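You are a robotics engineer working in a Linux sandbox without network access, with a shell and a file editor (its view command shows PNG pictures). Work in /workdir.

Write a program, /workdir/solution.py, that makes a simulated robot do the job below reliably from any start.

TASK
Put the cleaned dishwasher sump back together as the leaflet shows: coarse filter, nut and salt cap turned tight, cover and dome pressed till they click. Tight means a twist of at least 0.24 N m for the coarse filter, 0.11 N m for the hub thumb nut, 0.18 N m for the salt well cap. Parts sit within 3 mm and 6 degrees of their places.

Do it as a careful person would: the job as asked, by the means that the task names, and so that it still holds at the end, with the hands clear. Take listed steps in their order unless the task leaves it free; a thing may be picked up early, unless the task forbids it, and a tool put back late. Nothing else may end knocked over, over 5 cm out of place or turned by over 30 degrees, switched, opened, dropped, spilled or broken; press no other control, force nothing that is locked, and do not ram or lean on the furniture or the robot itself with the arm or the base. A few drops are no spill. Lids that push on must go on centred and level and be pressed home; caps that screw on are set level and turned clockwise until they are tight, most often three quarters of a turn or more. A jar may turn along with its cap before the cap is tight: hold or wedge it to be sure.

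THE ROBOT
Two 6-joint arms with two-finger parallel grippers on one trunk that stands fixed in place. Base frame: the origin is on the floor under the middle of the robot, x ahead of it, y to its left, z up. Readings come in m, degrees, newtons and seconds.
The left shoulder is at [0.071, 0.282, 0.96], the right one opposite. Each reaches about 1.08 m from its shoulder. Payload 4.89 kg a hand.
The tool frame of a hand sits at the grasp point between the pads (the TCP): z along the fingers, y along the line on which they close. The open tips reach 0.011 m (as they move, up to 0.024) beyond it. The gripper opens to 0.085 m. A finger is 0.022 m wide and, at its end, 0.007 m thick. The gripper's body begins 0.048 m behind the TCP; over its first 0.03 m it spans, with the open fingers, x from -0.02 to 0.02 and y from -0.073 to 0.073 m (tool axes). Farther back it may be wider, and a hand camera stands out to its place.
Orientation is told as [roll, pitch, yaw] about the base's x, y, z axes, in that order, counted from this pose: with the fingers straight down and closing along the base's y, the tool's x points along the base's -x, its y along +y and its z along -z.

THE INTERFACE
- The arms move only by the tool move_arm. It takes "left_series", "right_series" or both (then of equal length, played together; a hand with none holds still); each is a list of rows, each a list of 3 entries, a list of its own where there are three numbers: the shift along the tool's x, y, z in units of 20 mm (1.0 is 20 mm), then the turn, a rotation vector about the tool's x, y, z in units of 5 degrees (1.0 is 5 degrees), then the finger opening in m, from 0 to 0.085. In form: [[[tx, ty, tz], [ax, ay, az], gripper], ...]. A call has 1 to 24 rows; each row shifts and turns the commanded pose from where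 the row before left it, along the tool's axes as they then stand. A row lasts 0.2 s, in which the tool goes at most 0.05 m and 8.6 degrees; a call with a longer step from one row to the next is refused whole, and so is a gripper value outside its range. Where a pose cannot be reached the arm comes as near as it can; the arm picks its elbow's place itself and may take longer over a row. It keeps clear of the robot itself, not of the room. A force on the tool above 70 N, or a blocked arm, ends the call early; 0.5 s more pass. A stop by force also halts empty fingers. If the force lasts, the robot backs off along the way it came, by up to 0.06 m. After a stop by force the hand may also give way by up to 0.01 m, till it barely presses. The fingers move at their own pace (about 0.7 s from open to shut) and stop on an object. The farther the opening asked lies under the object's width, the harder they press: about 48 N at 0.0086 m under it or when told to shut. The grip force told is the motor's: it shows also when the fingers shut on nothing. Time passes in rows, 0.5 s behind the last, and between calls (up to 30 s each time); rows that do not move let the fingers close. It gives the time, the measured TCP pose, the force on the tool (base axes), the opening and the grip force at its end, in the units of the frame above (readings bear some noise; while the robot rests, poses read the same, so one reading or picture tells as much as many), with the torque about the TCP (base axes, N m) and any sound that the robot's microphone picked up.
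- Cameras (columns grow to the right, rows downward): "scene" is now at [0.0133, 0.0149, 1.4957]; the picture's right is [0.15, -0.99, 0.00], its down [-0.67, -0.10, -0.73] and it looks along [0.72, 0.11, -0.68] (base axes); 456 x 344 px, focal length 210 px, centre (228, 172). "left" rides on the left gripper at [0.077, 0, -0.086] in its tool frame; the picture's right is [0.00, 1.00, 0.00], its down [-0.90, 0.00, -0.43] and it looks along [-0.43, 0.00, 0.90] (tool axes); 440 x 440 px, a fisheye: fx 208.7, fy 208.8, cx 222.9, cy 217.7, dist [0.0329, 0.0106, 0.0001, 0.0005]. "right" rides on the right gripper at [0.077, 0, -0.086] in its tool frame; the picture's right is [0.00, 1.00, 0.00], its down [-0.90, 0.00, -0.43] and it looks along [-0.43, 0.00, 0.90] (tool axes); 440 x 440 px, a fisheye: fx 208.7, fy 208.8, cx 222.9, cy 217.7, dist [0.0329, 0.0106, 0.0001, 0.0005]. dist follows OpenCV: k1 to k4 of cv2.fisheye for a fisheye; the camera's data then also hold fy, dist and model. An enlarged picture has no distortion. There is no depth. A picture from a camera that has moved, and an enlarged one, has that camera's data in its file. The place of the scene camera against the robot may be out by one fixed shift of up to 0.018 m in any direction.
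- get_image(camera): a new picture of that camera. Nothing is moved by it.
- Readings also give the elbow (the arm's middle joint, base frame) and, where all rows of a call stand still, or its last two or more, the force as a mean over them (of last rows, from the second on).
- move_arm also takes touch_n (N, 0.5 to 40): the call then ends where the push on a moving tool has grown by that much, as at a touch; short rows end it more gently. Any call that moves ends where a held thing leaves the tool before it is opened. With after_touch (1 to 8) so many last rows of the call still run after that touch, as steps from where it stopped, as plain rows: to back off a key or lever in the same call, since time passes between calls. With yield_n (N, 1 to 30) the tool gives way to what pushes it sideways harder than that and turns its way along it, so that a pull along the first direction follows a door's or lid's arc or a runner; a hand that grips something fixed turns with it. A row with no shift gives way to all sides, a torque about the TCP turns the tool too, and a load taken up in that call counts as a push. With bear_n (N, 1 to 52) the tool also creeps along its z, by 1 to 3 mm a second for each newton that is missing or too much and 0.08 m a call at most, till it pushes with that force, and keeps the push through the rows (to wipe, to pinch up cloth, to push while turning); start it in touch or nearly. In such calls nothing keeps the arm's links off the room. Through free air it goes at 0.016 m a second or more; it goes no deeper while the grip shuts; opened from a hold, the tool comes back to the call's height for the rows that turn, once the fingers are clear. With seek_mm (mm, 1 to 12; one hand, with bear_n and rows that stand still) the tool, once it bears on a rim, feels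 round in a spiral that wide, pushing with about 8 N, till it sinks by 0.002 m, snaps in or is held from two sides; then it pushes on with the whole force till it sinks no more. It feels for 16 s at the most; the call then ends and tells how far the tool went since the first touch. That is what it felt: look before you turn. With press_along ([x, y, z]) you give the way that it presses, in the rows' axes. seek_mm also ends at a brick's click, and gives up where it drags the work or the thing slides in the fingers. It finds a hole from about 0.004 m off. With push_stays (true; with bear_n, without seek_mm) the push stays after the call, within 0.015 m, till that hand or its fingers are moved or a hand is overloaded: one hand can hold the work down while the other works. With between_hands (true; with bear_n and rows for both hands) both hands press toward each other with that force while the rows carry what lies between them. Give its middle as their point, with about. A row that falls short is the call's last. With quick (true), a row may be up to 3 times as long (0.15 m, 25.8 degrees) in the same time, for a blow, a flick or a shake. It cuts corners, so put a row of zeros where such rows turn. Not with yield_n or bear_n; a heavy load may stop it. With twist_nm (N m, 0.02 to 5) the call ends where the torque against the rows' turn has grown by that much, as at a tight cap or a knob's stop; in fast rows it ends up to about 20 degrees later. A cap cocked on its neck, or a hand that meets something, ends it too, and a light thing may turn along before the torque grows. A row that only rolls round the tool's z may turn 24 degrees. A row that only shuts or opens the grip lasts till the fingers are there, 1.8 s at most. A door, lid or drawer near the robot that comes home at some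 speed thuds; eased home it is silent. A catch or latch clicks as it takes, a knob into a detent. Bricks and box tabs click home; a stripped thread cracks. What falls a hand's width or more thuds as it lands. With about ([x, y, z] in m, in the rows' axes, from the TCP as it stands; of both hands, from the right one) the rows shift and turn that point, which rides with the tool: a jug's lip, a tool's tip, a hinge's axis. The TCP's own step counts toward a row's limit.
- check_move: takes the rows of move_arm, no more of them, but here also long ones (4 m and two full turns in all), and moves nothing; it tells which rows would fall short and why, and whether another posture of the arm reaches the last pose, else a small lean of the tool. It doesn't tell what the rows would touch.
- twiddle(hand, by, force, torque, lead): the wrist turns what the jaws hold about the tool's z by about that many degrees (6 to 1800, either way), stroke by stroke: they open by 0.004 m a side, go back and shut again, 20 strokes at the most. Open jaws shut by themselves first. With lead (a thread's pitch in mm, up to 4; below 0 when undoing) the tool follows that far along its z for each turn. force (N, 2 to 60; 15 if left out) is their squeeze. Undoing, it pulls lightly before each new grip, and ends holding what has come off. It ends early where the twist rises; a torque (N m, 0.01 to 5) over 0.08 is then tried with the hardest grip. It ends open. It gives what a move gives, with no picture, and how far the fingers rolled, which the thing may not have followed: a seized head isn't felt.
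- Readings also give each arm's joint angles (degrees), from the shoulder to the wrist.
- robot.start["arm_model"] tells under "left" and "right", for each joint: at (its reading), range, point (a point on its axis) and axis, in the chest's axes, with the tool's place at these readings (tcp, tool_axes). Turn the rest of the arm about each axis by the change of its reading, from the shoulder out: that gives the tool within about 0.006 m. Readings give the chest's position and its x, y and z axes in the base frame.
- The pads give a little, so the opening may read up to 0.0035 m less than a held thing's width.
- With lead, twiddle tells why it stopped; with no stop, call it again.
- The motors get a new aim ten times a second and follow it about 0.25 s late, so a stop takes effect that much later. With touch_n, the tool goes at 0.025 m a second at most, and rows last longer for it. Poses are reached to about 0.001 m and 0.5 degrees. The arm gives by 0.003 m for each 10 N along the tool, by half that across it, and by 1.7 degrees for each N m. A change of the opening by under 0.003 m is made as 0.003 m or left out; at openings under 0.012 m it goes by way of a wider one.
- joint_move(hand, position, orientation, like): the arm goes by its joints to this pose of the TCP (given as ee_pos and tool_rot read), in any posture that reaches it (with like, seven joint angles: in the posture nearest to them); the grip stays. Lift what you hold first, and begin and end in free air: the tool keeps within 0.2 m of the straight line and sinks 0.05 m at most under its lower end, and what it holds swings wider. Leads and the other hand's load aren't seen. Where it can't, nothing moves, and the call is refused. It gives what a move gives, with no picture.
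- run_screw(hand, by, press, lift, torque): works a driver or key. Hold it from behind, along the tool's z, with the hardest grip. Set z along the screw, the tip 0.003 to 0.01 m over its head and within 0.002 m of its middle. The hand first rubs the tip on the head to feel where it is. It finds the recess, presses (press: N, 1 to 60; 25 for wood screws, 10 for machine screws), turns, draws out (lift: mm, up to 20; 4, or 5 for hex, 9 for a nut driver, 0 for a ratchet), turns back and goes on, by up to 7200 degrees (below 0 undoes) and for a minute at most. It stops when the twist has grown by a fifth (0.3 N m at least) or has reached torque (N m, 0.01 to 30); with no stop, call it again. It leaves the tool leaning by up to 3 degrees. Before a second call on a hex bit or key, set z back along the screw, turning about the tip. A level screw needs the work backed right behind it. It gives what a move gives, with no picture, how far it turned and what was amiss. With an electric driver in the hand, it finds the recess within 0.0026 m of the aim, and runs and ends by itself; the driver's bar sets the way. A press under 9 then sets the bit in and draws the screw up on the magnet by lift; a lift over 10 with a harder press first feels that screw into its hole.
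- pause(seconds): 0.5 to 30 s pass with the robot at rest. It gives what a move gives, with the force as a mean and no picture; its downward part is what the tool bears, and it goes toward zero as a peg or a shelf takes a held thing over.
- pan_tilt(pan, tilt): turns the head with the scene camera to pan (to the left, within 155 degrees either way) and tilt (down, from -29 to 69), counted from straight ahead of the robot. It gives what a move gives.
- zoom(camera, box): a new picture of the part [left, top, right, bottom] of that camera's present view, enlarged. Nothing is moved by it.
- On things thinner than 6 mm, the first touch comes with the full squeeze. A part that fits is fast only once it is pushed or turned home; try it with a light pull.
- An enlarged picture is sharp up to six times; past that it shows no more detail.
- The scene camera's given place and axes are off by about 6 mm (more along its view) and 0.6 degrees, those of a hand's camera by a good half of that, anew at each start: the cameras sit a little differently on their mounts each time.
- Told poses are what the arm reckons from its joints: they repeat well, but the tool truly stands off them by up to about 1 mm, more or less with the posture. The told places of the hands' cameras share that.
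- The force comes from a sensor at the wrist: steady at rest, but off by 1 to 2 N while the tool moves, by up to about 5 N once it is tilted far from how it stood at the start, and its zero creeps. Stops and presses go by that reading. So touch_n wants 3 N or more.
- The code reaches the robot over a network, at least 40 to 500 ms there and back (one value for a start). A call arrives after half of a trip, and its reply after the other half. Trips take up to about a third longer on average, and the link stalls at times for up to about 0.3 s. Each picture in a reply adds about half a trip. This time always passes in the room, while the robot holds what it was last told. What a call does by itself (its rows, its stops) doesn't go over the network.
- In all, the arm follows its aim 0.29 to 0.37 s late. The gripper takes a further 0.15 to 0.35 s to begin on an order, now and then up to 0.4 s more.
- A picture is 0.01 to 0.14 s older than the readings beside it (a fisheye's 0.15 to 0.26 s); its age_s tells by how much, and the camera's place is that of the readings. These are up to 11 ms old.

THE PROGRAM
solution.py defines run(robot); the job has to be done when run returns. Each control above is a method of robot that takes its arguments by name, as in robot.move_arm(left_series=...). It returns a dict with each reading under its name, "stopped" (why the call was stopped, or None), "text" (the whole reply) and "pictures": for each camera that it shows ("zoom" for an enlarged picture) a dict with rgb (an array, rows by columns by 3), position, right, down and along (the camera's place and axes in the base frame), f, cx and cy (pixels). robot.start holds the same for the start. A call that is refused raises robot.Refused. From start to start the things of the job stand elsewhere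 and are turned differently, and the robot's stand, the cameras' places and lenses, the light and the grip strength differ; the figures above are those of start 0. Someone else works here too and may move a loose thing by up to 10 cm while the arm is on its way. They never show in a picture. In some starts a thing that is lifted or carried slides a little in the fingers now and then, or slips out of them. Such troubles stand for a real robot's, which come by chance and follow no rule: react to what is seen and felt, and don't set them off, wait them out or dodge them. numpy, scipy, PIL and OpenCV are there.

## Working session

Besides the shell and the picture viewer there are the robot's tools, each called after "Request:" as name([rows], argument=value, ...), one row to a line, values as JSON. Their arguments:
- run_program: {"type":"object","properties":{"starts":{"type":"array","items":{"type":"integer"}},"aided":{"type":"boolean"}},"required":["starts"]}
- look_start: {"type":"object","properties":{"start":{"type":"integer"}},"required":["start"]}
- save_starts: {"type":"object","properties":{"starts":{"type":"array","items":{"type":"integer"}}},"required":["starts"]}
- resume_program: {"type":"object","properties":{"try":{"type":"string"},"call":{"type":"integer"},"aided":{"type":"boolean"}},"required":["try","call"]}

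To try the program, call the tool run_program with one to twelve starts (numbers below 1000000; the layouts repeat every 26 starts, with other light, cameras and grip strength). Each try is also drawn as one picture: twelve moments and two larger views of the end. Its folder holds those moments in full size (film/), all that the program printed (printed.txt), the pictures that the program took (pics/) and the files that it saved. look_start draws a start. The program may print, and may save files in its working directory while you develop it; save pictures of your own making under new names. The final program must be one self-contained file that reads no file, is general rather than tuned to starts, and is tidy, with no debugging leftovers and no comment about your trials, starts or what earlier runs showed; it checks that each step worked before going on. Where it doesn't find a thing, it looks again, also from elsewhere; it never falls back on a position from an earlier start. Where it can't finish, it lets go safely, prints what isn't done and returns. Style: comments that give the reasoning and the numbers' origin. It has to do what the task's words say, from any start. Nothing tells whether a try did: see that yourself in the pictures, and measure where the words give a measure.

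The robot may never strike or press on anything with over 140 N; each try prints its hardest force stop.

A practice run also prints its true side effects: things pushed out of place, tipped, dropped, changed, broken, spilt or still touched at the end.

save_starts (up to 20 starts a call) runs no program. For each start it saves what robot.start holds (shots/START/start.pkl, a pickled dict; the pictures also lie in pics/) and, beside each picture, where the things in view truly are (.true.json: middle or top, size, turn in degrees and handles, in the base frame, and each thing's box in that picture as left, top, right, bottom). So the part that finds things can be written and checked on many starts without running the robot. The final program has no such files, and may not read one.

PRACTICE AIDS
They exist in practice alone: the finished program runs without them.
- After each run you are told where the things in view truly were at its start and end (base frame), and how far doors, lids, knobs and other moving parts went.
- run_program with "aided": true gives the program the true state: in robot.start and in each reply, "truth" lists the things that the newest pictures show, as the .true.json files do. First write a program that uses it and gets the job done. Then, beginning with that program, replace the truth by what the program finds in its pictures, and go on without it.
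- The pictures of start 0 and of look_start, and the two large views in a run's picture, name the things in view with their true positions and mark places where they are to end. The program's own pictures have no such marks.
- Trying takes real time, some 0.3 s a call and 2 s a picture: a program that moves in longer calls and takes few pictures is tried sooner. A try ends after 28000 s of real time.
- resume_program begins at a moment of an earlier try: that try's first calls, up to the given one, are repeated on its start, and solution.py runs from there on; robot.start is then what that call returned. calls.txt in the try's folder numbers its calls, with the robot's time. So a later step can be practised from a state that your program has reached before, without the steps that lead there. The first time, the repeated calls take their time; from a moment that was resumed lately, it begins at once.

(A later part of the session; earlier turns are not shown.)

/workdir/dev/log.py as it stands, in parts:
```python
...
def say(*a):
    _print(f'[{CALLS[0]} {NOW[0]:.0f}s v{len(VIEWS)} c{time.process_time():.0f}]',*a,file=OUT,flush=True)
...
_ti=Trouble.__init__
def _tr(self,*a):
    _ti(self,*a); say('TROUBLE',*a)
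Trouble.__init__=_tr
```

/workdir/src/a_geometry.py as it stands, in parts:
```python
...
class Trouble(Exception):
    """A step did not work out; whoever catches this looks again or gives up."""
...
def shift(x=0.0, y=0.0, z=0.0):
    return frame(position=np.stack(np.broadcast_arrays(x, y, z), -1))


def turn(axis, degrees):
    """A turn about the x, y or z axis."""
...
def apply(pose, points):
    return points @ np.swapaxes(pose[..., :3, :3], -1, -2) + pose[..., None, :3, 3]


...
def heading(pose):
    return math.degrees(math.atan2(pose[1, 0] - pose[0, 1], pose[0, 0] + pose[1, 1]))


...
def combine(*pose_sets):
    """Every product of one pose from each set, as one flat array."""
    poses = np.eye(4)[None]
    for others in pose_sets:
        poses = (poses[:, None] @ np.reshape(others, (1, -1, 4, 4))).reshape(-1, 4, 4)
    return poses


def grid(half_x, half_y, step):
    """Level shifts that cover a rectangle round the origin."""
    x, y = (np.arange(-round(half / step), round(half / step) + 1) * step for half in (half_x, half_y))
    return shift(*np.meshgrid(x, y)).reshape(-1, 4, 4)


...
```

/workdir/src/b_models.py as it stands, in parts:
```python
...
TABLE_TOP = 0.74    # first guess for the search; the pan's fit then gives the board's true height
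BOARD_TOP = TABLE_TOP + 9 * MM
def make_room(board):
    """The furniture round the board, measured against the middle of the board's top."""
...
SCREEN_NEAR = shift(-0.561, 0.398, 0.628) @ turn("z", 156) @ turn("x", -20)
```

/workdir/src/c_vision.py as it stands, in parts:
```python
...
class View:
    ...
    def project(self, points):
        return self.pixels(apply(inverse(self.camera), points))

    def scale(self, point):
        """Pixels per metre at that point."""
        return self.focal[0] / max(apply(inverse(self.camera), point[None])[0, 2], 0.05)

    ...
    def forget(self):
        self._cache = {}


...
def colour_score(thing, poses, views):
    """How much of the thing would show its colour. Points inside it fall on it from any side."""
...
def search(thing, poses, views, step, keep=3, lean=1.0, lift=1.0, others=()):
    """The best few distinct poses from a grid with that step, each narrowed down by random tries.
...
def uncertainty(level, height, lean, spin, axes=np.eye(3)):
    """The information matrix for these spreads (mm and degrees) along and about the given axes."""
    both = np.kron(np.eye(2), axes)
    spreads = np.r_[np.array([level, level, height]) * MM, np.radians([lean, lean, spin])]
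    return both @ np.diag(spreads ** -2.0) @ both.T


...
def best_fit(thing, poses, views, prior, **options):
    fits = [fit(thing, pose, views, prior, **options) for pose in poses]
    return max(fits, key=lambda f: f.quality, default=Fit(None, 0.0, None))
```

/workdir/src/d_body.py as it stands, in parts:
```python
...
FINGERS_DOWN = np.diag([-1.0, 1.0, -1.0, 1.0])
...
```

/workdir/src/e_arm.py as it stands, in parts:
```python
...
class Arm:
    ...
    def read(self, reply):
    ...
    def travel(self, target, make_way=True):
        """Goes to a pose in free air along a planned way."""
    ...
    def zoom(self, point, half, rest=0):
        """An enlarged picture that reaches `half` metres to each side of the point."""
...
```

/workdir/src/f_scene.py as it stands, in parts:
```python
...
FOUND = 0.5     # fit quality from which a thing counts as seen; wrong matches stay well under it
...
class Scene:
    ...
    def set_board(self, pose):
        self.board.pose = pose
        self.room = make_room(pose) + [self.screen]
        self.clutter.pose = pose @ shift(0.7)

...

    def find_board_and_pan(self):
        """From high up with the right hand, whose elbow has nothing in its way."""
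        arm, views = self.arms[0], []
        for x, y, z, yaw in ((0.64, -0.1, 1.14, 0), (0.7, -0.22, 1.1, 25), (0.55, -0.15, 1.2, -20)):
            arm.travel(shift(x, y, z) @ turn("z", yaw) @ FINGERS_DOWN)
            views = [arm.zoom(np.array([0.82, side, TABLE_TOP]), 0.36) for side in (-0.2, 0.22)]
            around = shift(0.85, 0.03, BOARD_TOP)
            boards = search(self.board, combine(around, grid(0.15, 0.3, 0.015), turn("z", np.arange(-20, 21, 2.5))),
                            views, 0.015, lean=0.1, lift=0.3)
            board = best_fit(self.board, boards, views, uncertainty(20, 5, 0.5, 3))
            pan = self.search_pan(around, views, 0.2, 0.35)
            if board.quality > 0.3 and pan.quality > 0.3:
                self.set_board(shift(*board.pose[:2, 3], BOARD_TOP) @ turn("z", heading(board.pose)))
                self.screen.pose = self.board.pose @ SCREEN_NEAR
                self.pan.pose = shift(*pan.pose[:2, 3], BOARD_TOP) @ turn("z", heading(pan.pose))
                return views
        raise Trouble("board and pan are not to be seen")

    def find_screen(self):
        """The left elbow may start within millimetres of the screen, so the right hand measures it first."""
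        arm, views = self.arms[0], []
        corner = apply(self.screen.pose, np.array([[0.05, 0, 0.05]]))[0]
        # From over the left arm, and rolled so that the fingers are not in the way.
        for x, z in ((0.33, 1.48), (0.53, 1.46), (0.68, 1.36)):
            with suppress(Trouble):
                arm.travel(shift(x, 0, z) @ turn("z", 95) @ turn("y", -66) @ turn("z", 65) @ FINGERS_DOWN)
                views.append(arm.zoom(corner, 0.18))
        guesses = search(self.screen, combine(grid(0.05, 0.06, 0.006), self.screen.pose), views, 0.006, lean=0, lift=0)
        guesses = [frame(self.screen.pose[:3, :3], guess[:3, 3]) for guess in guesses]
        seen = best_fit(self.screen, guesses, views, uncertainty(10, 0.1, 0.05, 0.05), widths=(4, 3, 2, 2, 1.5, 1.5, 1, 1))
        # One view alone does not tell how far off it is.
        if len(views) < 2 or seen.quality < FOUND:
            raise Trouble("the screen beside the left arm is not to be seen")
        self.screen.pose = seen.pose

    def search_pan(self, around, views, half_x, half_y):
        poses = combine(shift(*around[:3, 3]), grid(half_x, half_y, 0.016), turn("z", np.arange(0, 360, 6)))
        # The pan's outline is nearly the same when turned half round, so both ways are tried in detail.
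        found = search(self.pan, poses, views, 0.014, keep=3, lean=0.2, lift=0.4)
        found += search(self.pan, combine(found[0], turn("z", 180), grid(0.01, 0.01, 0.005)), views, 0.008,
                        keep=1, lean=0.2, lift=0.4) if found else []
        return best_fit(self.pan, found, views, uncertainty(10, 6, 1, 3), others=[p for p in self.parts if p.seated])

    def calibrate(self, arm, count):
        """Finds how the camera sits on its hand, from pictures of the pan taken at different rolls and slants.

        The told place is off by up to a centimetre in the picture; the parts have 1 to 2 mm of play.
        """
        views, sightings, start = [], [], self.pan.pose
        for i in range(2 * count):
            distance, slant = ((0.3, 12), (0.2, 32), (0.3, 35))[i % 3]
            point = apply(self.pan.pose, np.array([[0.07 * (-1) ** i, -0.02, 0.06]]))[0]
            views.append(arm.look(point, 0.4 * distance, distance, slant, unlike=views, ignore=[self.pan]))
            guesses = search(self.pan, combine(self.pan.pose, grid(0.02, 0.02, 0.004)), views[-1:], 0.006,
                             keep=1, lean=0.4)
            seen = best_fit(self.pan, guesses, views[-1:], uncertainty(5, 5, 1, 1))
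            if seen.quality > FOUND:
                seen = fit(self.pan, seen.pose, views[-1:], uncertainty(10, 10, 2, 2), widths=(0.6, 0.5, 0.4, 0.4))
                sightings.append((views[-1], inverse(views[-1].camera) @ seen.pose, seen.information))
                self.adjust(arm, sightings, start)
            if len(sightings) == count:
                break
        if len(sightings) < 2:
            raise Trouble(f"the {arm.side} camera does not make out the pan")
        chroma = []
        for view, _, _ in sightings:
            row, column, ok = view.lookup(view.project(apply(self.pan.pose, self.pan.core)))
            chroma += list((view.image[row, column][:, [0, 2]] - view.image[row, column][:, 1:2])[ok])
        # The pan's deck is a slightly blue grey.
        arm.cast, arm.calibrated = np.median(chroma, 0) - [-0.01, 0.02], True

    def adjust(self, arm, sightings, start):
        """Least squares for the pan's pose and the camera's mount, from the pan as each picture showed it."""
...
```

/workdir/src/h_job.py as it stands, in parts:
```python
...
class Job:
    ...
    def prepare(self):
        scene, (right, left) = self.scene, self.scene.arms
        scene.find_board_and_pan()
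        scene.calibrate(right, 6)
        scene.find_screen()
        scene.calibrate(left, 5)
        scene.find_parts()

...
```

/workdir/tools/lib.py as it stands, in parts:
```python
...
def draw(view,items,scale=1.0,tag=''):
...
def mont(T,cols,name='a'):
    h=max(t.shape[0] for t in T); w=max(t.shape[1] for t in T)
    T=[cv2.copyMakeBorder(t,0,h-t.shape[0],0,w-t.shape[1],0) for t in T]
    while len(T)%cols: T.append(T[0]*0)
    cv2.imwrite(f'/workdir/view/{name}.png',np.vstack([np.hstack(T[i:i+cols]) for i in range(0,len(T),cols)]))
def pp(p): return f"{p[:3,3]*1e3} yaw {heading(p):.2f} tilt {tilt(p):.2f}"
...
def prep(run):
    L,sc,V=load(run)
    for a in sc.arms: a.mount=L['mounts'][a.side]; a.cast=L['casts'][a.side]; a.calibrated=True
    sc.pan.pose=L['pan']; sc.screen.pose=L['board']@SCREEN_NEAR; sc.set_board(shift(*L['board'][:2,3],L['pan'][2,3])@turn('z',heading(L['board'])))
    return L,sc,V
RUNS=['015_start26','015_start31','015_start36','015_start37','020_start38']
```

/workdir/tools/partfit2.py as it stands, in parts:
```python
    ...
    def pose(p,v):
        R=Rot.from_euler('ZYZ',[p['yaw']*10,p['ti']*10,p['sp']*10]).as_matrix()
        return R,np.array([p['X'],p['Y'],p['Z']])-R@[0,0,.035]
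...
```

```bash
cd /workdir; cut -c1-250 runs/022_start4/trace.txt | head -60
```

```text
[17 39s v9 c10] right mount [-0.25  0.01 -3.92 -2.38  4.36  0.81] pan [835.69 128.51 748.81] yaw -90.0 tilt 0.0
[23 51s v12 c12] screen [-604.14  431.54  628.  ] yaw 156.0 tilt 20.0
[36 87s v17 c16] left mount [-2.81  2.74 -7.79 -6.71 -3.33  1.97] pan [834.83 129.04 748.35] yaw -90.0 tilt 0.0
[48 105s v23 c153]   found check valve None 
[48 105s v23 c153]   found pump cover [ 596.13 -549.14  763.16] yaw -80.5 tilt 89.7  truth-err [-300.14 -969.88    6.2 ] ttilt 0
[48 105s v23 c153]   found sump sieve None 
[48 105s v23 c153]   found fine filter [ 591.9  -717.84  769.09] yaw -1.2 tilt 99.7  truth-err [  -24.47 -1063.62   -18.47] ttilt 0
[48 105s v23 c153]   found coarse filter [588.25   9.78 751.74] yaw -35.6 tilt 27.2  truth-err [-213.15 -521.57   12.73] ttilt 90
[48 105s v23 c153]   found feed pipe [ 585.59 -705.66  756.7 ] yaw -3.1 tilt 90.2  truth-err [ -53.38 -446.87  -27.43] ttilt 0
[48 105s v23 c153]   found salt seal [975.16 -94.85 748.37] yaw 21.7 tilt 0.1  truth-err [ 0.16 -0.85 -0.63] ttilt 0
[48 105s v23 c153]   found float [ 775.93 -175.89  748.37] yaw -20.6 tilt 0.0  truth-err [-0.07 -0.89 -0.78] ttilt 0
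[48 105s v23 c153]   found salt well cap [ 865.02 -243.45  748.44] yaw -8.2 tilt 0.1  truth-err [ 0.02 -1.44 -0.06] ttilt 0
[48 105s v23 c153]   found float dome [748.79 -73.64 745.95] yaw -4.0 tilt 1.9  truth-err [-1.22 -1.14 -2.41] ttilt 0
[48 105s v23 c153]   found bearing ring [673.19 -35.81 748.31] yaw -1.7 tilt 0.0  truth-err [-0.81 -0.81 -0.64] ttilt 0
[48 105s v23 c153]   found spray arm [664.63 133.84 739.35] yaw 90.0 tilt 4.8  truth-err [ -4.74   3.79 -10.18] ttilt 0
[48 105s v23 c153]   found hub thumb nut [ 716.39 -139.94  749.67] yaw 3.5 tilt 2.6  truth-err [-0.59 -0.35  0.66] ttilt 0
[48 105s v23 c153]   found holder [859.58 -86.05 747.7 ] yaw -3.3 tilt 0.0 
[48 105s v23 c153] ===== check valve
[78 251s v35 c277] TROUBLE the right arm did not get through (fell short)
[80 255s v35 c278] TROUBLE the right arm did not get through (fell short)
[80 255s v35 c281] TROUBLE no free way for the right arm
[80 255s v35 c281] TROUBLE the right camera gets no free view
[80 255s v35 c283] TROUBLE no free way for the right arm
[80 255s v35 c285] TROUBLE no free way for the right arm
[80 255s v35 c288] TROUBLE no free way for the right arm
[88 277s v39 c290] TROUBLE no free way for the right arm
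[88 277s v39 c292] TROUBLE no free way for the right arm
[88 277s v39 c294] TROUBLE no free way for the right arm
[88 277s v39 c294] TROUBLE the right camera gets no free view
[92 289s v41 c353] TROUBLE the check valve is not to be found
[100 332s v45 c355] TROUBLE no free way for the right arm
[100 332s v45 c357] TROUBLE no free way for the right arm
[100 332s v45 c359] TROUBLE no free way for the right arm
[100 332s v45 c359] TROUBLE the right camera gets no free view
[102 341s v46 c361] TROUBLE no free way for the right arm
[102 341s v46 c363] TROUBLE no free way for the right arm
[102 341s v46 c366] TROUBLE no free way for the right arm
[102 341s v46 c366] TROUBLE the right camera gets no free view
[112 392s v51 c424] TROUBLE no free way for the right arm
[112 392s v51 c426] TROUBLE no free way for the right arm
[112 392s v51 c428] TROUBLE no free way for the right arm
[112 392s v51 c428] TROUBLE the right camera gets no free view
[124 447s v57 c489] TROUBLE no free way for the right arm
[124 447s v57 c491] TROUBLE no free way for the right arm
[124 447s v57 c493] TROUBLE no free way for the right arm
[124 447s v57 c493] TROUBLE the right camera gets no free view
[128 459s v59 c554] TROUBLE the check valve is not to be found
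[136 501s v63 c556] TROUBLE no free way for the right arm
[136 501s v63 c558] TROUBLE no free way for the right arm
[136 501s v63 c559] TROUBLE no free way for the right arm
[136 501s v63 c559] TROUBLE the right camera gets no free view
[138 509s v64 c561] TROUBLE no free way for the right arm
[138 509s v64 c563] TROUBLE no free way for the right arm
[138 509s v64 c565] TROUBLE no free way for the right arm
[138 509s v64 c565] TROUBLE the right camera gets no free view
[148 560s v69 c618] TROUBLE no free way for the right arm
[148 560s v69 c620] TROUBLE no free way for the right arm
[148 560s v69 c622] TROUBLE no free way for the right arm
[148 560s v69 c622] TROUBLE the right camera gets no free view
[160 614s v75 c685] TROUBLE no free way for the right arm
```

```bash
cd /workdir && cat > tools/b1.py <<'E'
exec(open('/workdir/tools/lib.py').read())
L,sc,V=prep('022_start4'); print(pp(L['board']))
T=[draw(v,[(sc.board,L['board']),(sc.pan,L['pan'])],330/v.rgb.shape[1],v.d['tag']) for v in V[:2]+V[17:23]]
mont(T,3)
E
python tools/b1.py; grep -n "" runs/022_start4/moves.txt | sed -n 20,30p | cut -c1-200; grep -c leant runs/022_start4/moves.txt; grep -E "^(78|80) " runs/022_start4/moves.txt | cut -c1-600
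```

```text
[ 818.93 -274.21  748.34] yaw -0.02 tilt 0.00
20:37 move_arm left 8 {} pos [0.6998, -0.0284, 1.026] rot [-9.0, -8.7, -161.9] j [25.4, 52.9, 0.0, 27.3, 67.6, 90.6, -137.2] F [-0.4, -0.7, -0.2] M [0.12, -0.03, -0.02] gap 0.0853 0.0  left joints all
21:39 move_arm left 8 {} pos [0.8429, 0.0138, 1.0185] rot [4.2, 2.8, -165.2] j [18.1, 59.7, 0.0, 19.0, 83.2, 88.0, -147.1] F [0.4, -0.7, -0.8] M [0.09, 0.04, 0.01] gap 0.0853 0.0  left joints allow a 
22:41 move_arm left 11 {} pos [0.6398, -0.191, 1.0143] rot [13.9, 0.2, 159.7] j [33.4, 47.8, 0.0, 42.5, 93.7, 76.5, -166.5] F [0.9, -0.8, -0.9] M [0.12, 0.15, -0.03] gap 0.0853 0.0  left joints allow 
23:43 move_arm left 8 {} pos [0.7998, -0.1948, 0.9745] rot [15.2, 20.7, 175.1] j [30.4, 59.4, 0.0, 34.4, 118.7, 84.8, -156.1] F [1.2, -0.4, -0.6] M [0.04, 0.11, -0.03] gap 0.0853 0.0  left joints allo
24:45 move_arm right 14 {} pos [0.8844, -0.4849, 1.0158] rot [-13.6, -1.0, 70.6] j [-13.7, 40.2, 0.0, 58.2, 112.0, 90.3, -84.3] F [-1.1, 0.6, -0.4] M [-0.1, -0.18, -0.01] gap 0.0853 0.1  right joints 
25:47 move_arm right 7 {} pos [0.762, -0.4884, 1.0143] rot [1.4, 5.7, 59.4] j [-14.7, 31.5, 0.0, 67.7, 96.2, 95.1, -73.9] F [0.1, 0.8, -0.3] M [-0.09, 0.0, 0.0] gap 0.0853 0.1  right joints allow a tu
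26:49 move_arm right 12 {} pos [0.6, -0.6192, 1.0197] rot [0.1, 0.1, -0.2] j [-33.7, 11.6, 0.0, 95.3, 106.8, 90.0, -33.5] F [-0.9, 0.9, -0.4] M [-0.11, -0.13, -0.03] gap 0.0853 0.1  right joints allow
27:50 move_arm left 10 {} pos [0.6505, -0.0694, 1.006] rot [-13.2, 6.3, -161.6] j [33.7, 44.8, 0.0, 46.6, 84.6, 103.0, -126.4] F [0.3, -0.1, 0.6] M [-0.02, 0.04, 0.0] gap 0.0853 0.1  left joints allow
28:52 move_arm left 8 {} pos [0.8064, -0.0328, 0.9942] rot [2.8, 15.8, -152.9] j [25.4, 50.9, 0.0, 42.3, 105.3, 100.7, -129.1] F [1.3, -0.2, -0.1] M [0.0, 0.13, 0.01] gap 0.0853 0.0  left joints allow
29:54 move_arm left 11 {} pos [0.6168, -0.2417, 1.0183] rot [4.0, 2.8, 168.1] j [40.4, 54.4, 0.0, 29.1, 87.8, 87.8, -151.5] F [0.8, 0.1, -0.2] M [0.0, 0.12, 0.0] gap 0.0853 0.0  left joints allow a tu
30:56 move_arm left 9 {} pos [0.8184, -0.1929, 0.9797] rot [20.5, 15.2, -176.6] j [28.7, 63.6, 0.0, 25.1, 112.2, 80.4, -148.7] F [1.6, 0.1, -0.8] M [-0.05, 0.16, -0.07] gap 0.0853 0.0  left joints all
0
78 move_arm right 3 {} pos [0.6922, -0.4061, 1.5555] rot [-73.0, 26.6, 39.3] j [8.6, 17.3, 0.0, 46.8, 119.1, 152.8, -85.8] F [0.5, -2.3, 3.6] M [0.45, 0.3, 0.08] gap 0.0853 0.1  right joints allow a turn about the tool's z of: [110.0, 0.0]
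80 move_arm right 9 {} pos [0.7344, -0.3191, 1.5614] rot [-86.4, 21.9, 55.8] j [12.3, 18.4, 0.0, 54.9, 158.4, 137.7, -108.3] F [-0.5, -3.3, 3.8] M [0.28, 0.43, 0.4] gap 0.0853 0.0  right joints allow a turn about the tool's z of: [280.0, -60.0]
```

View /workdir/view/a.png

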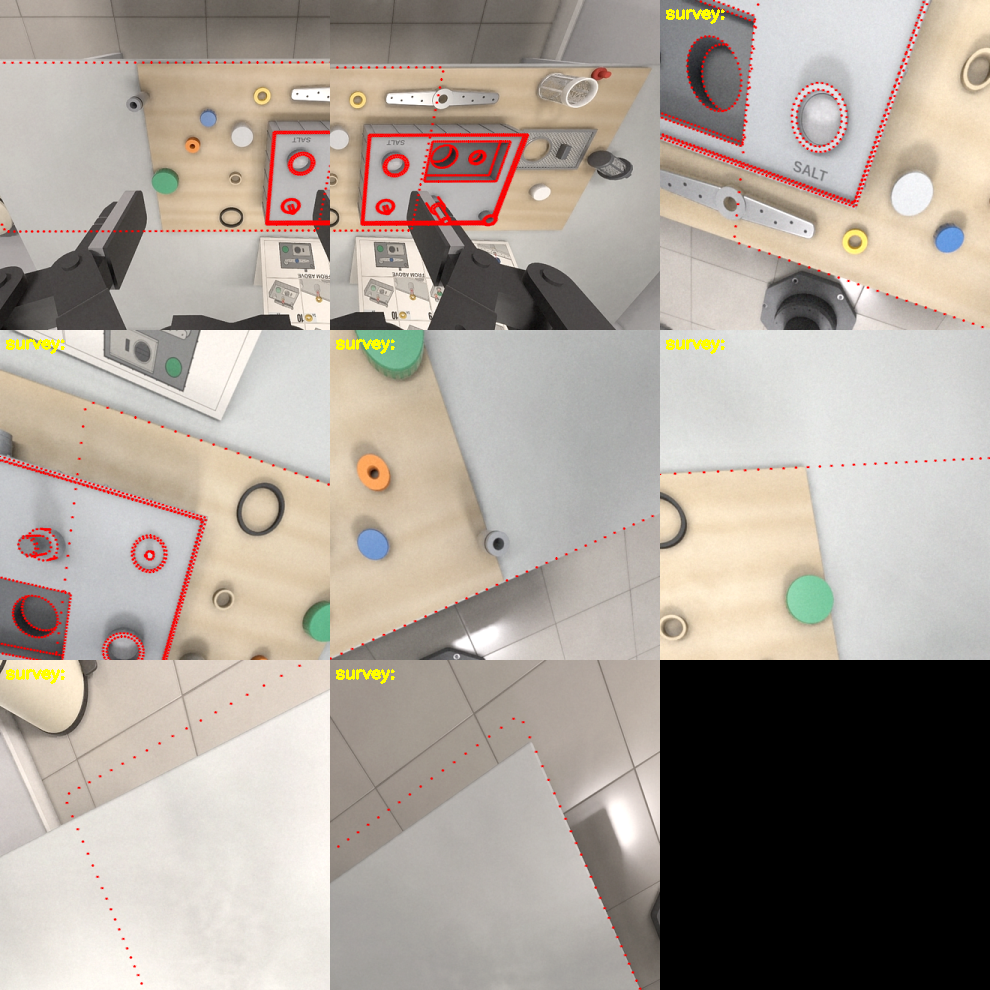

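```bash
cd /workdir && python - <<'E'
s=open('src/f_scene.py').read()
old=s[s.index('    def find_board_and_pan(self):'):s.index('    def find_screen(self):')]
new='''    def find_pan(self):
        """From high up with the right hand, whose elbow has nothing in its way. Returns the pictures."""
        arm = self.arms[0]
        for x, y, z, yaw in ((0.64, -0.1, 1.14, 0), (0.7, -0.22, 1.1, 25), (0.55, -0.15, 1.2, -20)):
            arm.travel(shift(x, y, z) @ turn("z", yaw) @ FINGERS_DOWN)
            views = [arm.zoom(np.array([0.82, side, TABLE_TOP]), 0.36) for side in (-0.2, 0.22)]
            seen = self.search_pan(shift(0.85, 0.03, BOARD_TOP), views, 0.2, 0.35)
            if seen.quality > 0.6 * FOUND:
                self.pan.pose = shift(*seen.pose[:2, 3], BOARD_TOP) @ turn("z", heading(seen.pose))
                self.set_board(shift(*self.pan.pose[:3, 3]))    # will do till the board has been measured
                return views
        raise Trouble("the pan is not to be seen")

    def find_board(self, views):
        """The pan stands near the board's middle, and the robot faces the board's long side."""
        for view in views:
            view.forget()
        poses = combine(self.board.pose, grid(0.09, 0.15, 0.01), turn("z", np.arange(-12, 13, 1.5)))
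        guesses = search(self.board, poses, views, 0.01, keep=5, lean=0, lift=0)
        seen = best_fit(self.board, guesses, views, uncertainty(10, 0.1, 0.01, 2), widths=(5, 4, 3, 2, 1.5, 1.5),
                        others=[self.pan])
        if seen.quality < 0.6 * FOUND:
            raise Trouble("the board is not to be seen")
        self.set_board(shift(*seen.pose[:2, 3], self.pan.pose[2, 3]) @ turn("z", heading(seen.pose)))
        return seen

'''
s=s.replace(old,new)
s=s.replace('''        self.room = make_room(pose) + [self.screen]
''','''        self.room = make_room(pose) + [self.screen] * (self.screen.pose is not None)
''')
s=s.replace('''        arm, views = self.arms[0], []
        corner = apply(self.screen.pose, np.array([[0.05, 0, 0.05]]))[0]
''','''        arm, views = self.arms[0], []
        self.screen.pose = self.board.pose @ SCREEN_NEAR
        self.set_board(self.board.pose)
        corner = apply(self.screen.pose, np.array([[0.05, 0, 0.05]]))[0]
''')
open('src/f_scene.py','w').write(s)
s=open('src/h_job.py').read()
s=s.replace('''        scene.find_board_and_pan()
        scene.calibrate(right, 6)
''','''        views = scene.find_pan()
        scene.calibrate(right, 6)
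        scene.find_board(views)
''')
open('src/h_job.py','w').write(s)
E
cat > tools/b2.py <<'E'
exec(open('/workdir/tools/lib.py').read())
for run in ['022_start4','021_start27','021_start30','020_start27']+RUNS+['019_start2','019_start6']:
    try: L,sc,V=prep(run)
    except Exception as e: print(run,e); continue
    for a in sc.arms: a.mount=L['mounts'][a.side]
    sc.set_board(shift(*sc.pan.pose[:3,3])); t=time.time()
    try: f=sc.find_board(V[:2]); print(run,round(f.quality,2),pp(sc.board.pose),round(time.time()-t,1),round(colour_score(sc.board,f.pose[None],V[:2])[0],2))
    except Trouble as e: print(run,e)
E
python tools/b2.py
```

```text
022_start4 0.77 [818.96 126.98 748.35] yaw 0.31 tilt 0.00 1.6 0.79
021_start27 0.65 [816.28  32.92 749.17] yaw 0.96 tilt 0.00 1.4 0.91
021_start30 0.74 [817.36 127.13 749.25] yaw 0.30 tilt 0.00 1.4 0.8
020_start27 0.68 [818.54  34.18 748.65] yaw 0.51 tilt 0.00 1.3 0.91
015_start26 0.74 [868.38 132.61 749.26] yaw 0.44 tilt 0.00 1.4 0.91
015_start31 0.46 [868.38  92.97 748.1 ] yaw 0.23 tilt 0.00 1.3 0.7
015_start36 0.74 [869.39  79.68 748.87] yaw 0.31 tilt 0.00 1.4 0.99
015_start37 0.59 [870.37  81.47 748.67] yaw 0.53 tilt 0.00 1.4 0.8
020_start38 0.62 [817.87  29.88 748.53] yaw 0.70 tilt 0.00 1.4 0.78
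019_start2 0.77 [866.14 -71.2  749.94] yaw -0.07 tilt 0.00 1.3 0.65
019_start6 0.56 [815.28 -19.28 749.46] yaw 0.70 tilt 0.00 1.3 0.8
```

```bash
cd /workdir && python - <<'E'
s=open('src/f_scene.py').read()
s=s.replace('''        arm.cast, arm.calibrated = np.median(chroma, 0) - [-0.01, 0.02], True
''','''        arm.cast, arm.calibrated = np.median(chroma, 0) - [-0.01, 0.02], True
        return views
''')
open('src/f_scene.py','w').write(s)
s=open('src/h_job.py').read()
s=s.replace('''        views = scene.find_pan()
        scene.calibrate(right, 6)
        scene.find_board(views)
''','''        scene.find_board(scene.find_pan() + scene.calibrate(right, 6))
''')
open('src/h_job.py','w').write(s)
E
sed -i 's/find_board(V\[:2\])/find_board([v for v in V[:8] if v.arm.side=="right"])/' tools/b2.py; python tools/b2.py
```

```text
022_start4 0.78 [820.45 126.93 748.35] yaw 0.13 tilt 0.00 7.5 0.7
021_start27 0.7 [819.46  33.28 749.17] yaw 0.32 tilt 0.00 7.0 0.91
021_start30 0.74 [817.64 127.   749.25] yaw 0.26 tilt 0.00 7.4 0.8
020_start27 0.67 [818.59  34.29 748.65] yaw 0.52 tilt 0.00 6.3 0.91
015_start26 0.78 [869.58 132.44 749.26] yaw 0.16 tilt 0.00 7.4 0.85
015_start31 0.56 [867.59  92.75 748.1 ] yaw 1.15 tilt 0.00 6.8 0.7
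015_start36 0.75 [871.03  79.29 748.87] yaw -0.01 tilt 0.00 6.5 0.89
015_start37 0.67 [872.49  80.32 748.67] yaw 0.11 tilt 0.00 7.1 0.8
020_start38 0.73 [821.24  28.33 748.53] yaw -0.06 tilt 0.00 7.6 0.78
019_start2 0.76 [868.21 -71.32 749.94] yaw -0.28 tilt 0.00 7.5 0.62
019_start6 0.72 [818.98 -19.57 749.46] yaw 0.17 tilt 0.00 7.2 0.79
```

```bash
cd /workdir && python - <<'E'
s=open('src/f_scene.py').read()
s=s.replace('''@ turn("z", heading(seen.pose)))
        return seen
''','''@ turn("z", heading(seen.pose)))
''')
open('src/f_scene.py','w').write(s)
s=open('dev/log.py').read()
s=s.replace('''    _ti(self,*a); say('TROUBLE',*a)
''','''    _ti(self,*a); say('TROUBLE',*a); NT[0]+=1
    if NT[0]>MAXT[0] or time.time()-T0>MAXT[1]: raise RuntimeError('dev abort')
NT=[0]; MAXT=[7,2400]; T0=time.time()
''')
open('dev/log.py','w').write(s)
E
./mk t_job
```

```text
(no output)
```

Request:
run_program(starts=[4], aided=true)

```text
start 4: the program ran to its end; ended at 772 s after 383 calls; force stops 0; side effects: none; picture: runs/023_start4/film.png
truly, at the start (base frame, m): sump pan middle [0.847, 0.13, 0.812], turned -90.0 degrees; check valve middle [0.625, 0.426, 0.759], turned 84.0 degrees; sump sieve middle [0.785, 0.395, 0.761], turned -90.0 degrees; fine filter middle [0.649, 0.344, 0.782], turned 29.0 degrees; bearing ring middle [0.674, -0.035, 0.753], turned 55.0 degrees; short spray arm middle [0.67, 0.13, 0.757], turned -90.0 degrees; float middle [0.776, -0.175, 0.757], turned 141.0 degrees; salt seal middle [0.975, -0.094, 0.753], turned 58.0 degrees; feed pipe middle [0.674, -0.261, 0.784], turned 152.0 degrees; pump cover middle [0.896, 0.413, 0.757], turned 7.0 degrees; coarse filter middle [0.816, 0.525, 0.77], turned 61.0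 degrees; hub thumb nut middle [0.717, -0.14, 0.758], turned 22.0 degrees; float dome middle [0.75, -0.073, 0.763], turned -138.0 degrees; salt well cap middle [0.865, -0.242, 0.758], turned 47.0 degrees
truly, at the end (base frame, m): sump pan middle [0.847, 0.13, 0.812], turned -90.0 degrees; check valve middle [0.789, 0.215, 0.789], turned 80.0 degrees; sump sieve middle [0.785, 0.395, 0.761], turned -90.0 degrees; fine filter middle [0.649, 0.344, 0.782], turned 29.0 degrees; bearing ring middle [0.674, -0.035, 0.753], turned 55.0 degrees; short spray arm middle [0.67, 0.13, 0.757], turned -90.0 degrees; float middle [0.776, -0.175, 0.757], turned 141.0 degrees; salt seal middle [0.975, -0.094, 0.753], turned 58.0 degrees; feed pipe middle [0.674, -0.261, 0.784], turned 152.0 degrees; pump cover middle [0.896, 0.413, 0.757], turned 7.0 degrees; coarse filter middle [0.816, 0.525, 0.77], turned 61.0 degrees; hub thumb nut middle [0.717, -0.14, 0.758], turned 22.0 degrees; float dome middle [0.75, -0.073, 0.763], turned -138.0 degrees; salt well cap middle [0.865, -0.242, 0.758], turned 47.0 degrees; sump board middle [0.82, 0.13, 0.75], turned -90.0 degrees; sump leaflet middle [1.155, 0.187, 0.873], turned -93.0 degrees
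FAILED
```

```bash
cd /workdir; cut -c1-230 runs/023_start4/trace.txt | head -130
```

```text
[15 34s v8 c9] right mount [-1.03  0.19 -3.5  -1.29  7.25  1.32] pan [835.31 128.08 748.89] yaw -90.1 tilt 0.1
[21 53s v11 c18] screen [-560.1   399.35  628.  ] yaw 156.0 tilt 20.0
[37 97s v17 c22] left mount [-3.    2.95 -8.54 -7.04 -2.04  2.82] pan [834.8  128.81 749.42] yaw -90.0 tilt 0.1
[49 117s v23 c52]   found check valve [624.58 425.31 749.42] yaw -6.2 tilt 0.0  truth-err [-0.42 -0.69  0.77] ttilt 0
[49 117s v23 c52]   found pump cover [896.14 411.88 749.4 ] yaw 4.7 tilt 0.0  truth-err [ 0.13 -1.12  0.15] ttilt 0
[49 117s v23 c52]   found sump sieve [785.14 394.16 749.19] yaw -90.1 tilt 0.0  truth-err [ 0.14 -0.83  0.29] ttilt 0
[49 117s v23 c52]   found fine filter [648.69 343.24 749.25] yaw 8.4 tilt 0.0  truth-err [-0.32 -0.75  0.4 ] ttilt 0
[49 117s v23 c52]   found coarse filter [799.53 493.88 769.57] yaw 57.3 tilt 89.8  truth-err [ 0.4  -0.63 -0.31] ttilt 90
[49 117s v23 c52]   found feed pipe [ 673.17 -265.13  747.32] yaw 12.5 tilt 2.0  truth-err [-0.66 -2.91 -1.6 ] ttilt 0
[49 117s v23 c52]   found salt seal [975.21 -95.17 749.28] yaw 1.7 tilt 0.1  truth-err [ 0.21 -1.17  0.28] ttilt 0
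[49 117s v23 c52]   found float [ 775.77 -176.22  749.47] yaw -0.2 tilt 0.0  truth-err [-0.23 -1.22  0.32] ttilt 0
[49 117s v23 c52]   found salt well cap [ 864.83 -243.49  749.52] yaw -3.1 tilt 0.0  truth-err [-0.18 -1.49  1.02] ttilt 0
[49 117s v23 c52]   found float dome [750.06 -73.9  749.43] yaw -1.4 tilt 0.0  truth-err [ 0.06 -0.9   1.08] ttilt 0
[49 117s v23 c52]   found bearing ring [674.03 -36.08 749.2 ] yaw -6.2 tilt 0.0  truth-err [ 0.03 -1.09  0.25] ttilt 0
[49 117s v23 c52]   found spray arm [668.51 128.47 747.83] yaw 90.0 tilt 5.0  truth-err [-0.84 -1.5  -1.7 ] ttilt 0
[49 117s v23 c52]   found hub thumb nut [ 716.7  -141.05  749.56] yaw -6.6 tilt 0.0  truth-err [-0.3  -1.05  0.56] ttilt 0
[49 117s v23 c52]   found holder [859.79 -86.44 749.23] yaw -2.1 tilt 0.0 
[49 117s v23 c52] ===== check valve
[53 155s v25 c54] inspect check valve True [625.07 425.43 749.55] yaw -15.8 tilt 0.0  truth-err [ 0.07 -0.58  0.9 ] ttilt 0  [0.73, 0.73, 0.73, 0.74, 0.72, 0.73, 0.72, 0.75, 0.71, 0.72, 0.72]
[53 155s v25 c56] carry left 2.1 pitch 8 w11 c1.9 tipz 15.9 seat
[67 185s v26 c56]   picked, corrected by [-0.75 -0.17 -0.01] gap 0.0116 19.4 [0.73]
[70 190s v27 c57]   in hand [-4.68 -0.23  7.56] [1.92 1.79 9.95]  truth-err [ 5.74  0.38 -6.56] ttilt 1 [0.59, 0.71, 0.76, 0.68]
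[71 190s v28 c57]   pan True [834.59 129.08 749.71] yaw -90.0 tilt 0.1 [0.55]
[77 200s v28 c57]   lowered, short 9.7 F [ 0.9 -0.6  0.8]
[80 204s v29 c58]   in hand [-4.71  0.07  7.4 ] [1.87 1.89 9.95]  truth-err [ 6.   -0.02 -5.38] ttilt 1 [0.76, 0.75, 0.75, 0.72]
[81 204s v30 c58]   pan True [834.87 129.27 749.7 ] yaw -90.0 tilt 0.1 [0.73]
[87 215s v30 c58]   lowered, short 9.6 F [ 0.7 -0.1  1. ]
[89 229s v30 c58]   lowered, short 1.5 F [2.  0.  0.5]
[96 241s v32 c60] inspect check valve True [783.5  214.36 782.29] yaw 30.8 tilt 36.9  truth-err [-0.3  -0.1   1.57] ttilt 39 beside 2.0 above 6.6 deg 36.9 [0.65, 0.55, 0.54, 0.57, 0.75, 0.75, 0.79]
[96 241s v32 c61] carry left 3.3 pitch 16 w11 c2.7 tipz 17.9 seat
[108 263s v33 c61] TROUBLE the check valve is not in the fingers
[114 274s v35 c63] inspect check valve True [784.48 217.57 783.  ] yaw -9.4 tilt 41.4  truth-err [ 0.43 -0.16  1.76] ttilt 44 beside 2.3 above 6.8 deg 41.4 [0.73, 0.64, 0.63, 0.49, 0.49, 0.72, 0.73, 0.59]
[114 274s v35 c65] carry left 3.7 pitch 24 w11 c3.1 tipz 18.7 seat
[127 296s v36 c65] TROUBLE the check valve is not in the fingers
[133 306s v38 c67] inspect check valve True [785.23 218.35 784.51] yaw -38.2 tilt 51.8  truth-err [-0.03 -0.41  1.91] ttilt 49 beside 3.7 above 7.0 deg 51.8 [0.69, 0.6, 0.61, 0.5, 0.68, 0.67, 0.66]
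[133 306s v38 c68] carry left 4.8 pitch 32 w11 c3.4 tipz 19.6 seat
[142 324s v39 c68] TROUBLE the check valve is not in the fingers
[148 335s v41 c71] inspect check valve True [784.72 218.9  784.57] yaw -46.8 tilt 57.5  truth-err [0.13 0.06 1.14] ttilt 55 beside 3.4 above 6.2 deg 57.5 [0.73, 0.61, 0.54, 0.54, 0.65, 0.71, 0.68]
[148 335s v41 c72] carry left 6.1 pitch 42 w11 c4.1 tipz 20.8 seat
[162 360s v42 c72]   picked, corrected by [-0.15  0.21 -0.04] gap 0.0116 20.1 [0.73]
[165 366s v43 c73]   in hand [-10.35  -0.52   6.33] [  1.27 -58.13  -0.01]  truth-err [ 2.04 -0.4  -2.73] ttilt 3 [0.6, 0.65, 0.63, 0.69]
[166 366s v44 c73]   pan True [834.9  129.45 749.67] yaw -90.1 tilt 0.1 [0.69]
[172 379s v44 c73]   lowered, short 1.9 F [ 2.  -0.4 -1.4]
[179 391s v46 c76] inspect check valve True [783.65 212.93 782.55] yaw 20.6 tilt 27.8  truth-err [-2.23  0.43  2.71] ttilt 56 beside 0.7 above 7.8 deg 27.8 [0.56, 0.54, 0.62, 0.59, 0.59, 0.57, 0.6, 0.71, 0.69, 0.71]
[179 391s v46 c77] carry left 2.6 pitch 8 w11 c1.9 tipz 15.9 seat
[191 413s v47 c77] TROUBLE the check valve is not in the fingers
[197 424s v49 c80] inspect check valve True [781.95 213.58 783.79] yaw 40.6 tilt 52.2  truth-err [-0.01  0.08  1.13] ttilt 50 beside 2.1 above 6.2 deg 52.2 [0.62, 0.6, 0.57, 0.48, 0.75, 0.65, 0.67]
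[197 424s v49 c81] carry left 4.9 pitch 32 w11 c3.4 tipz 19.6 seat
[209 448s v50 c81]   picked, corrected by [-0.08  0.28  0.01] gap 0.0116 19.6 [0.74]
[212 453s v51 c82]   in hand [-6.87  0.1   1.6 ] [  1.12 -45.89  -0.63]  truth-err [-1.57 -0.14 -0.7 ] ttilt 2 [0.6, 0.69, 0.79, 0.73]
[213 453s v52 c82]   pan True [834.57 129.47 749.66] yaw -90.1 tilt 0.1 [0.76]
[219 466s v52 c82]   lowered, short 6.2 F [-0.1  0.4  0.9]
[226 478s v54 c85] inspect check valve True [785.07 214.   781.85] yaw -1.9 tilt 26.1  truth-err [ 0.61 -0.57  2.14] ttilt 30 beside 2.0 above 7.3 deg 26.1 [0.58, 0.52, 0.57, 0.52, 0.71, 0.74, 0.6]
[226 478s v54 c86] carry left 2.3 pitch 8 w11 c1.9 tipz 15.9 seat
[240 502s v55 c86]   picked, corrected by [-0.36  0.5  -0.01] gap 0.0111 20.7 [0.77]
[243 506s v56 c87]   in hand [-4.    0.49  7.28] [-2.55  3.8   0.98]  truth-err [ 4.78 -0.13 -5.  ] ttilt 4 [0.59, 0.68, 0.76, 0.69]
[244 506s v57 c87]   pan True [834.65 129.43 749.84] yaw -90.0 tilt 0.1 [0.67]
[248 515s v57 c87]   lowered, short 11.0 F [0.7 0.1 0.7]
[251 518s v58 c88]   in hand [-3.67  0.61  7.24] [-2.56  3.98  0.97]  truth-err [ 5.1  -0.7  -4.38] ttilt 2 [0.7, 0.73, 0.74, 0.74]
[252 518s v59 c88]   pan True [834.6  129.6  749.88] yaw -90.0 tilt 0.1 [0.7]
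[258 529s v59 c88]   lowered, short 10.7 F [1.3 0.1 1.3]
[260 547s v59 c88]   lowered, short 1.4 F [4.4 0.3 0.6]
[267 559s v61 c90] inspect check valve True [783.13 214.49 782.52] yaw -15.4 tilt 37.8  truth-err [-0.52 -0.59  1.7 ] ttilt 40 beside 2.0 above 6.7 deg 37.8 [0.73, 0.58, 0.55, 0.54, 0.76, 0.8, 0.76]
[267 559s v61 c91] carry left 3.3 pitch 16 w11 c2.7 tipz 17.9 seat
[281 585s v62 c91]   picked, corrected by [ 0.38  0.17 -0.08] gap 0.0111 19.4 [0.76]
[284 590s v63 c92]   in hand [-5.16  0.67  5.01] [ -0.99 -33.09   0.31]  truth-err [ 0.77  0.09 -4.  ] ttilt 3 [0.53, 0.66, 0.76, 0.7]
[285 590s v64 c92]   pan True [834.28 129.2  749.67] yaw -90.1 tilt 0.1 [0.74]
[291 602s v64 c92]   lowered, short 1.7 F [-0.1  0.   1.8]
[298 614s v66 c94] inspect check valve True [785.39 215.24 781.25] yaw 3.1 tilt 20.7  truth-err [0.05 0.01 1.93] ttilt 24 beside 1.9 above 7.1 deg 20.7 [0.73, 0.47, 0.63, 0.44, 0.77, 0.72, 0.67]
[298 614s v66 c96] carry left 2.1 pitch 8 w11 c1.9 tipz 15.9 seat
[310 635s v67 c96] TROUBLE the check valve is not in the fingers
[316 647s v69 c98] inspect check valve True [786.41 216.39 779.03] yaw -17.0 tilt 12.7  truth-err [0.4  0.29 2.12] ttilt 12 beside 1.4 above 5.3 deg 12.7 [0.77, 0.66]
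[316 647s v69 c99] carry left 2.1 pitch 8 w11 c1.9 tipz 15.9 seat
[330 672s v70 c99]   picked, corrected by [ 0.38 -0.54  0.04] gap 0.0116 19.8 [0.71]
[333 676s v71 c100]   in hand [-2.54 -0.34  7.15] [ 1.87 -0.03  5.67]  truth-err [ 4.57 -0.25 -4.95] ttilt 1 [0.64, 0.72, 0.77, 0.7]
[334 676s v72 c100]   pan True [834.45 129.42 749.73] yaw -90.0 tilt 0.1 [0.6]
[340 686s v72 c100]   lowered, short 10.6 F [0.3 0.3 0.8]
[343 690s v73 c101]   in hand [-2.59 -0.18  6.89] [1.84 0.19 5.67]  truth-err [ 4.83  0.24 -5.17] ttilt 2 [0.73, 0.75, 0.75, 0.75]
[344 690s v74 c101]   pan True [834.63 129.49 749.74] yaw -90.0 tilt 0.1 [0.67]
[350 700s v74 c101]   lowered, short 10.6 F [1.5 0.2 1.1]
[352 715s v74 c101]   lowered, short 3.4 F [ 2.6 -0.7 -0.3]
[359 727s v76 c103] inspect check valve True [784.23 214.98 780.47] yaw -92.9 tilt 24.4  truth-err [-0.51 -0.46  0.9 ] ttilt 25 beside 1.0 above 6.1 deg 24.4 [0.73, 0.48, 0.58, 0.43, 0.8, 0.8, 0.74]
[359 727s v76 c105] carry left 2.7 pitch 16 w11 c2.1 tipz 16.5 seat
[373 753s v77 c105]   picked, corrected by [ 0.02  0.04 -0.01] gap 0.0111 19.3 [0.8]
[376 757s v78 c106]   in hand [-5.25  0.07  3.51] [  1.19 -34.33  -1.32]  truth-err [-0.54  0.68 -2.82] ttilt 0 [0.57, 0.68, 0.77, 0.72]
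[377 757s v79 c106]   pan True [834.48 129.46 749.63] yaw -90.1 tilt 0.2 [0.76]
[380 766s v79 c106]   lowered, short 3.6 F [-1.1  0.   2. ]
[383 772s v79 c106] TROUBLE check valve: the check valve is not in the fingers
[383 772s v79 c106] Traceback (most recent call last):
  File "solution.py", line 2010, in run
    job.install(p)
    ~~~~~~~~~~~^^^
  File "solution.py", line 1967, in g
    try: r=f(self,*a,**k)
           ~^^^^^^^^^^^^^
  File "solution.py", line 1676, in install
    raise Trouble(f"{part.name}: {reason}")
<run_path>.Trouble: check valve: the check valve is not in the fingers
```

```bash
cd /workdir && cat > tools/i1.py <<'E'
exec(open('/workdir/tools/lib.py').read())
L,sc,V=prep('023_start4'); p=sc.parts[0]
v=V[26]; print(v.rgb.shape, v.d['tag'], v.d['truth']['check valve'])
T=[draw(v,[],1.0,'raw'),draw(v,[(p,v.d['pose']@v.d['in_hand'])],1.0,'nominal'),draw(V[25],[(p,V[25].d['parts'][p.name][0])],1.0,'pick'),draw(V[27],[(sc.pan,V[27].d['pan'])],1.0,'pan')]
mont(T,2)
E
python tools/i1.py
```

```text
(440, 440, 3) look_in_hand:check valve {'name': 'check valve', 'centre': [0.788, 0.213, 0.844], 'size': [0.023, 0.023, 0.021], 'yaw': 25.0, 'tilt': 1, 'foot_top_z': [0.833, 0.855]}
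```

View /workdir/view/a.png

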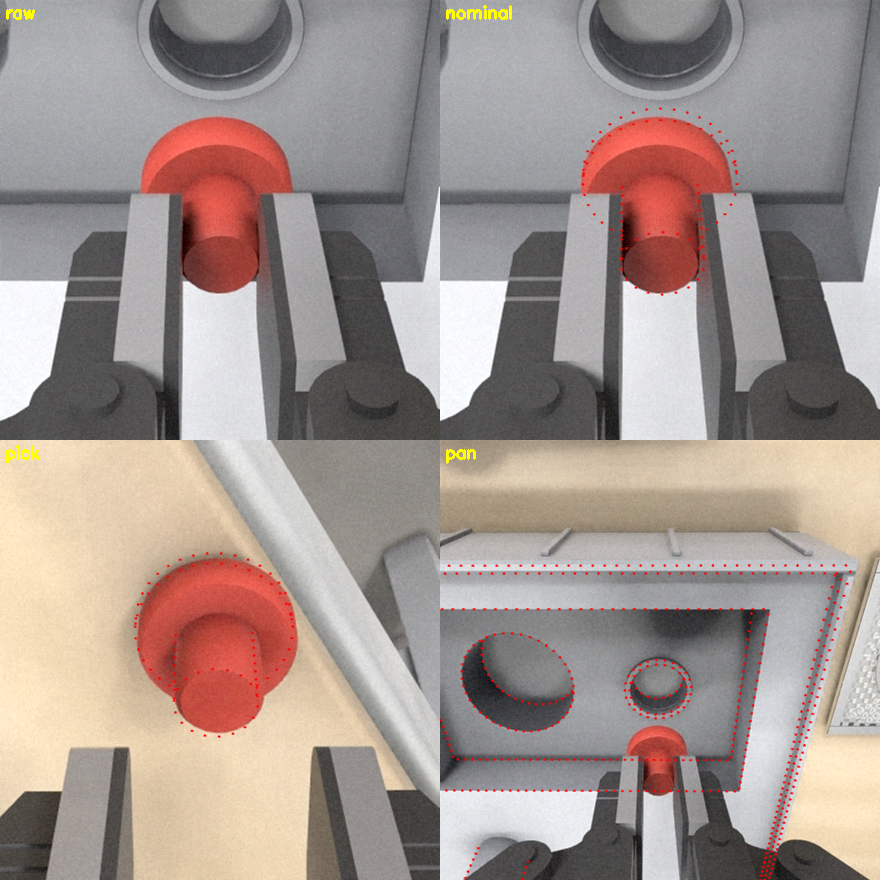

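```bash
cd /workdir && cat > tools/i2.py <<'E'
exec(open('/workdir/tools/lib.py').read())
L,sc,V=prep('023_start4'); p=sc.parts[0]
T=[]
for i in (23,24,42,50,62,41):
    v=V[i]; print(i,v.d['tag'],v.d['truth']['check valve']['size'],v.d['truth']['check valve']['tilt'])
    im=draw(v,[],1.0); u=v.project(np.array([v.d['truth']['check valve']['centre']]))[0].astype(int); r=int(v.scale(np.array(v.d['truth']['check valve']['centre']))*0.02)
    im=cv2.copyMakeBorder(im,200,200,200,200,0); T.append(cv2.resize(im[200+u[1]-r:200+u[1]+r,200+u[0]-r:200+u[0]+r],(330,330),interpolation=cv2.INTER_CUBIC))
mont(T,3)
E
python tools/i2.py
```

```text
23 inspect:check valve [0.023, 0.023, 0.021] 0
24 inspect:check valve [0.023, 0.023, 0.021] 0
42 look_in_hand:check valve [0.023, 0.023, 0.021] 3
50 look_in_hand:check valve [0.023, 0.023, 0.021] 2
62 look_in_hand:check valve [0.023, 0.023, 0.021] 3
41 pick:check valve [0.023, 0.023, 0.021] 55
```

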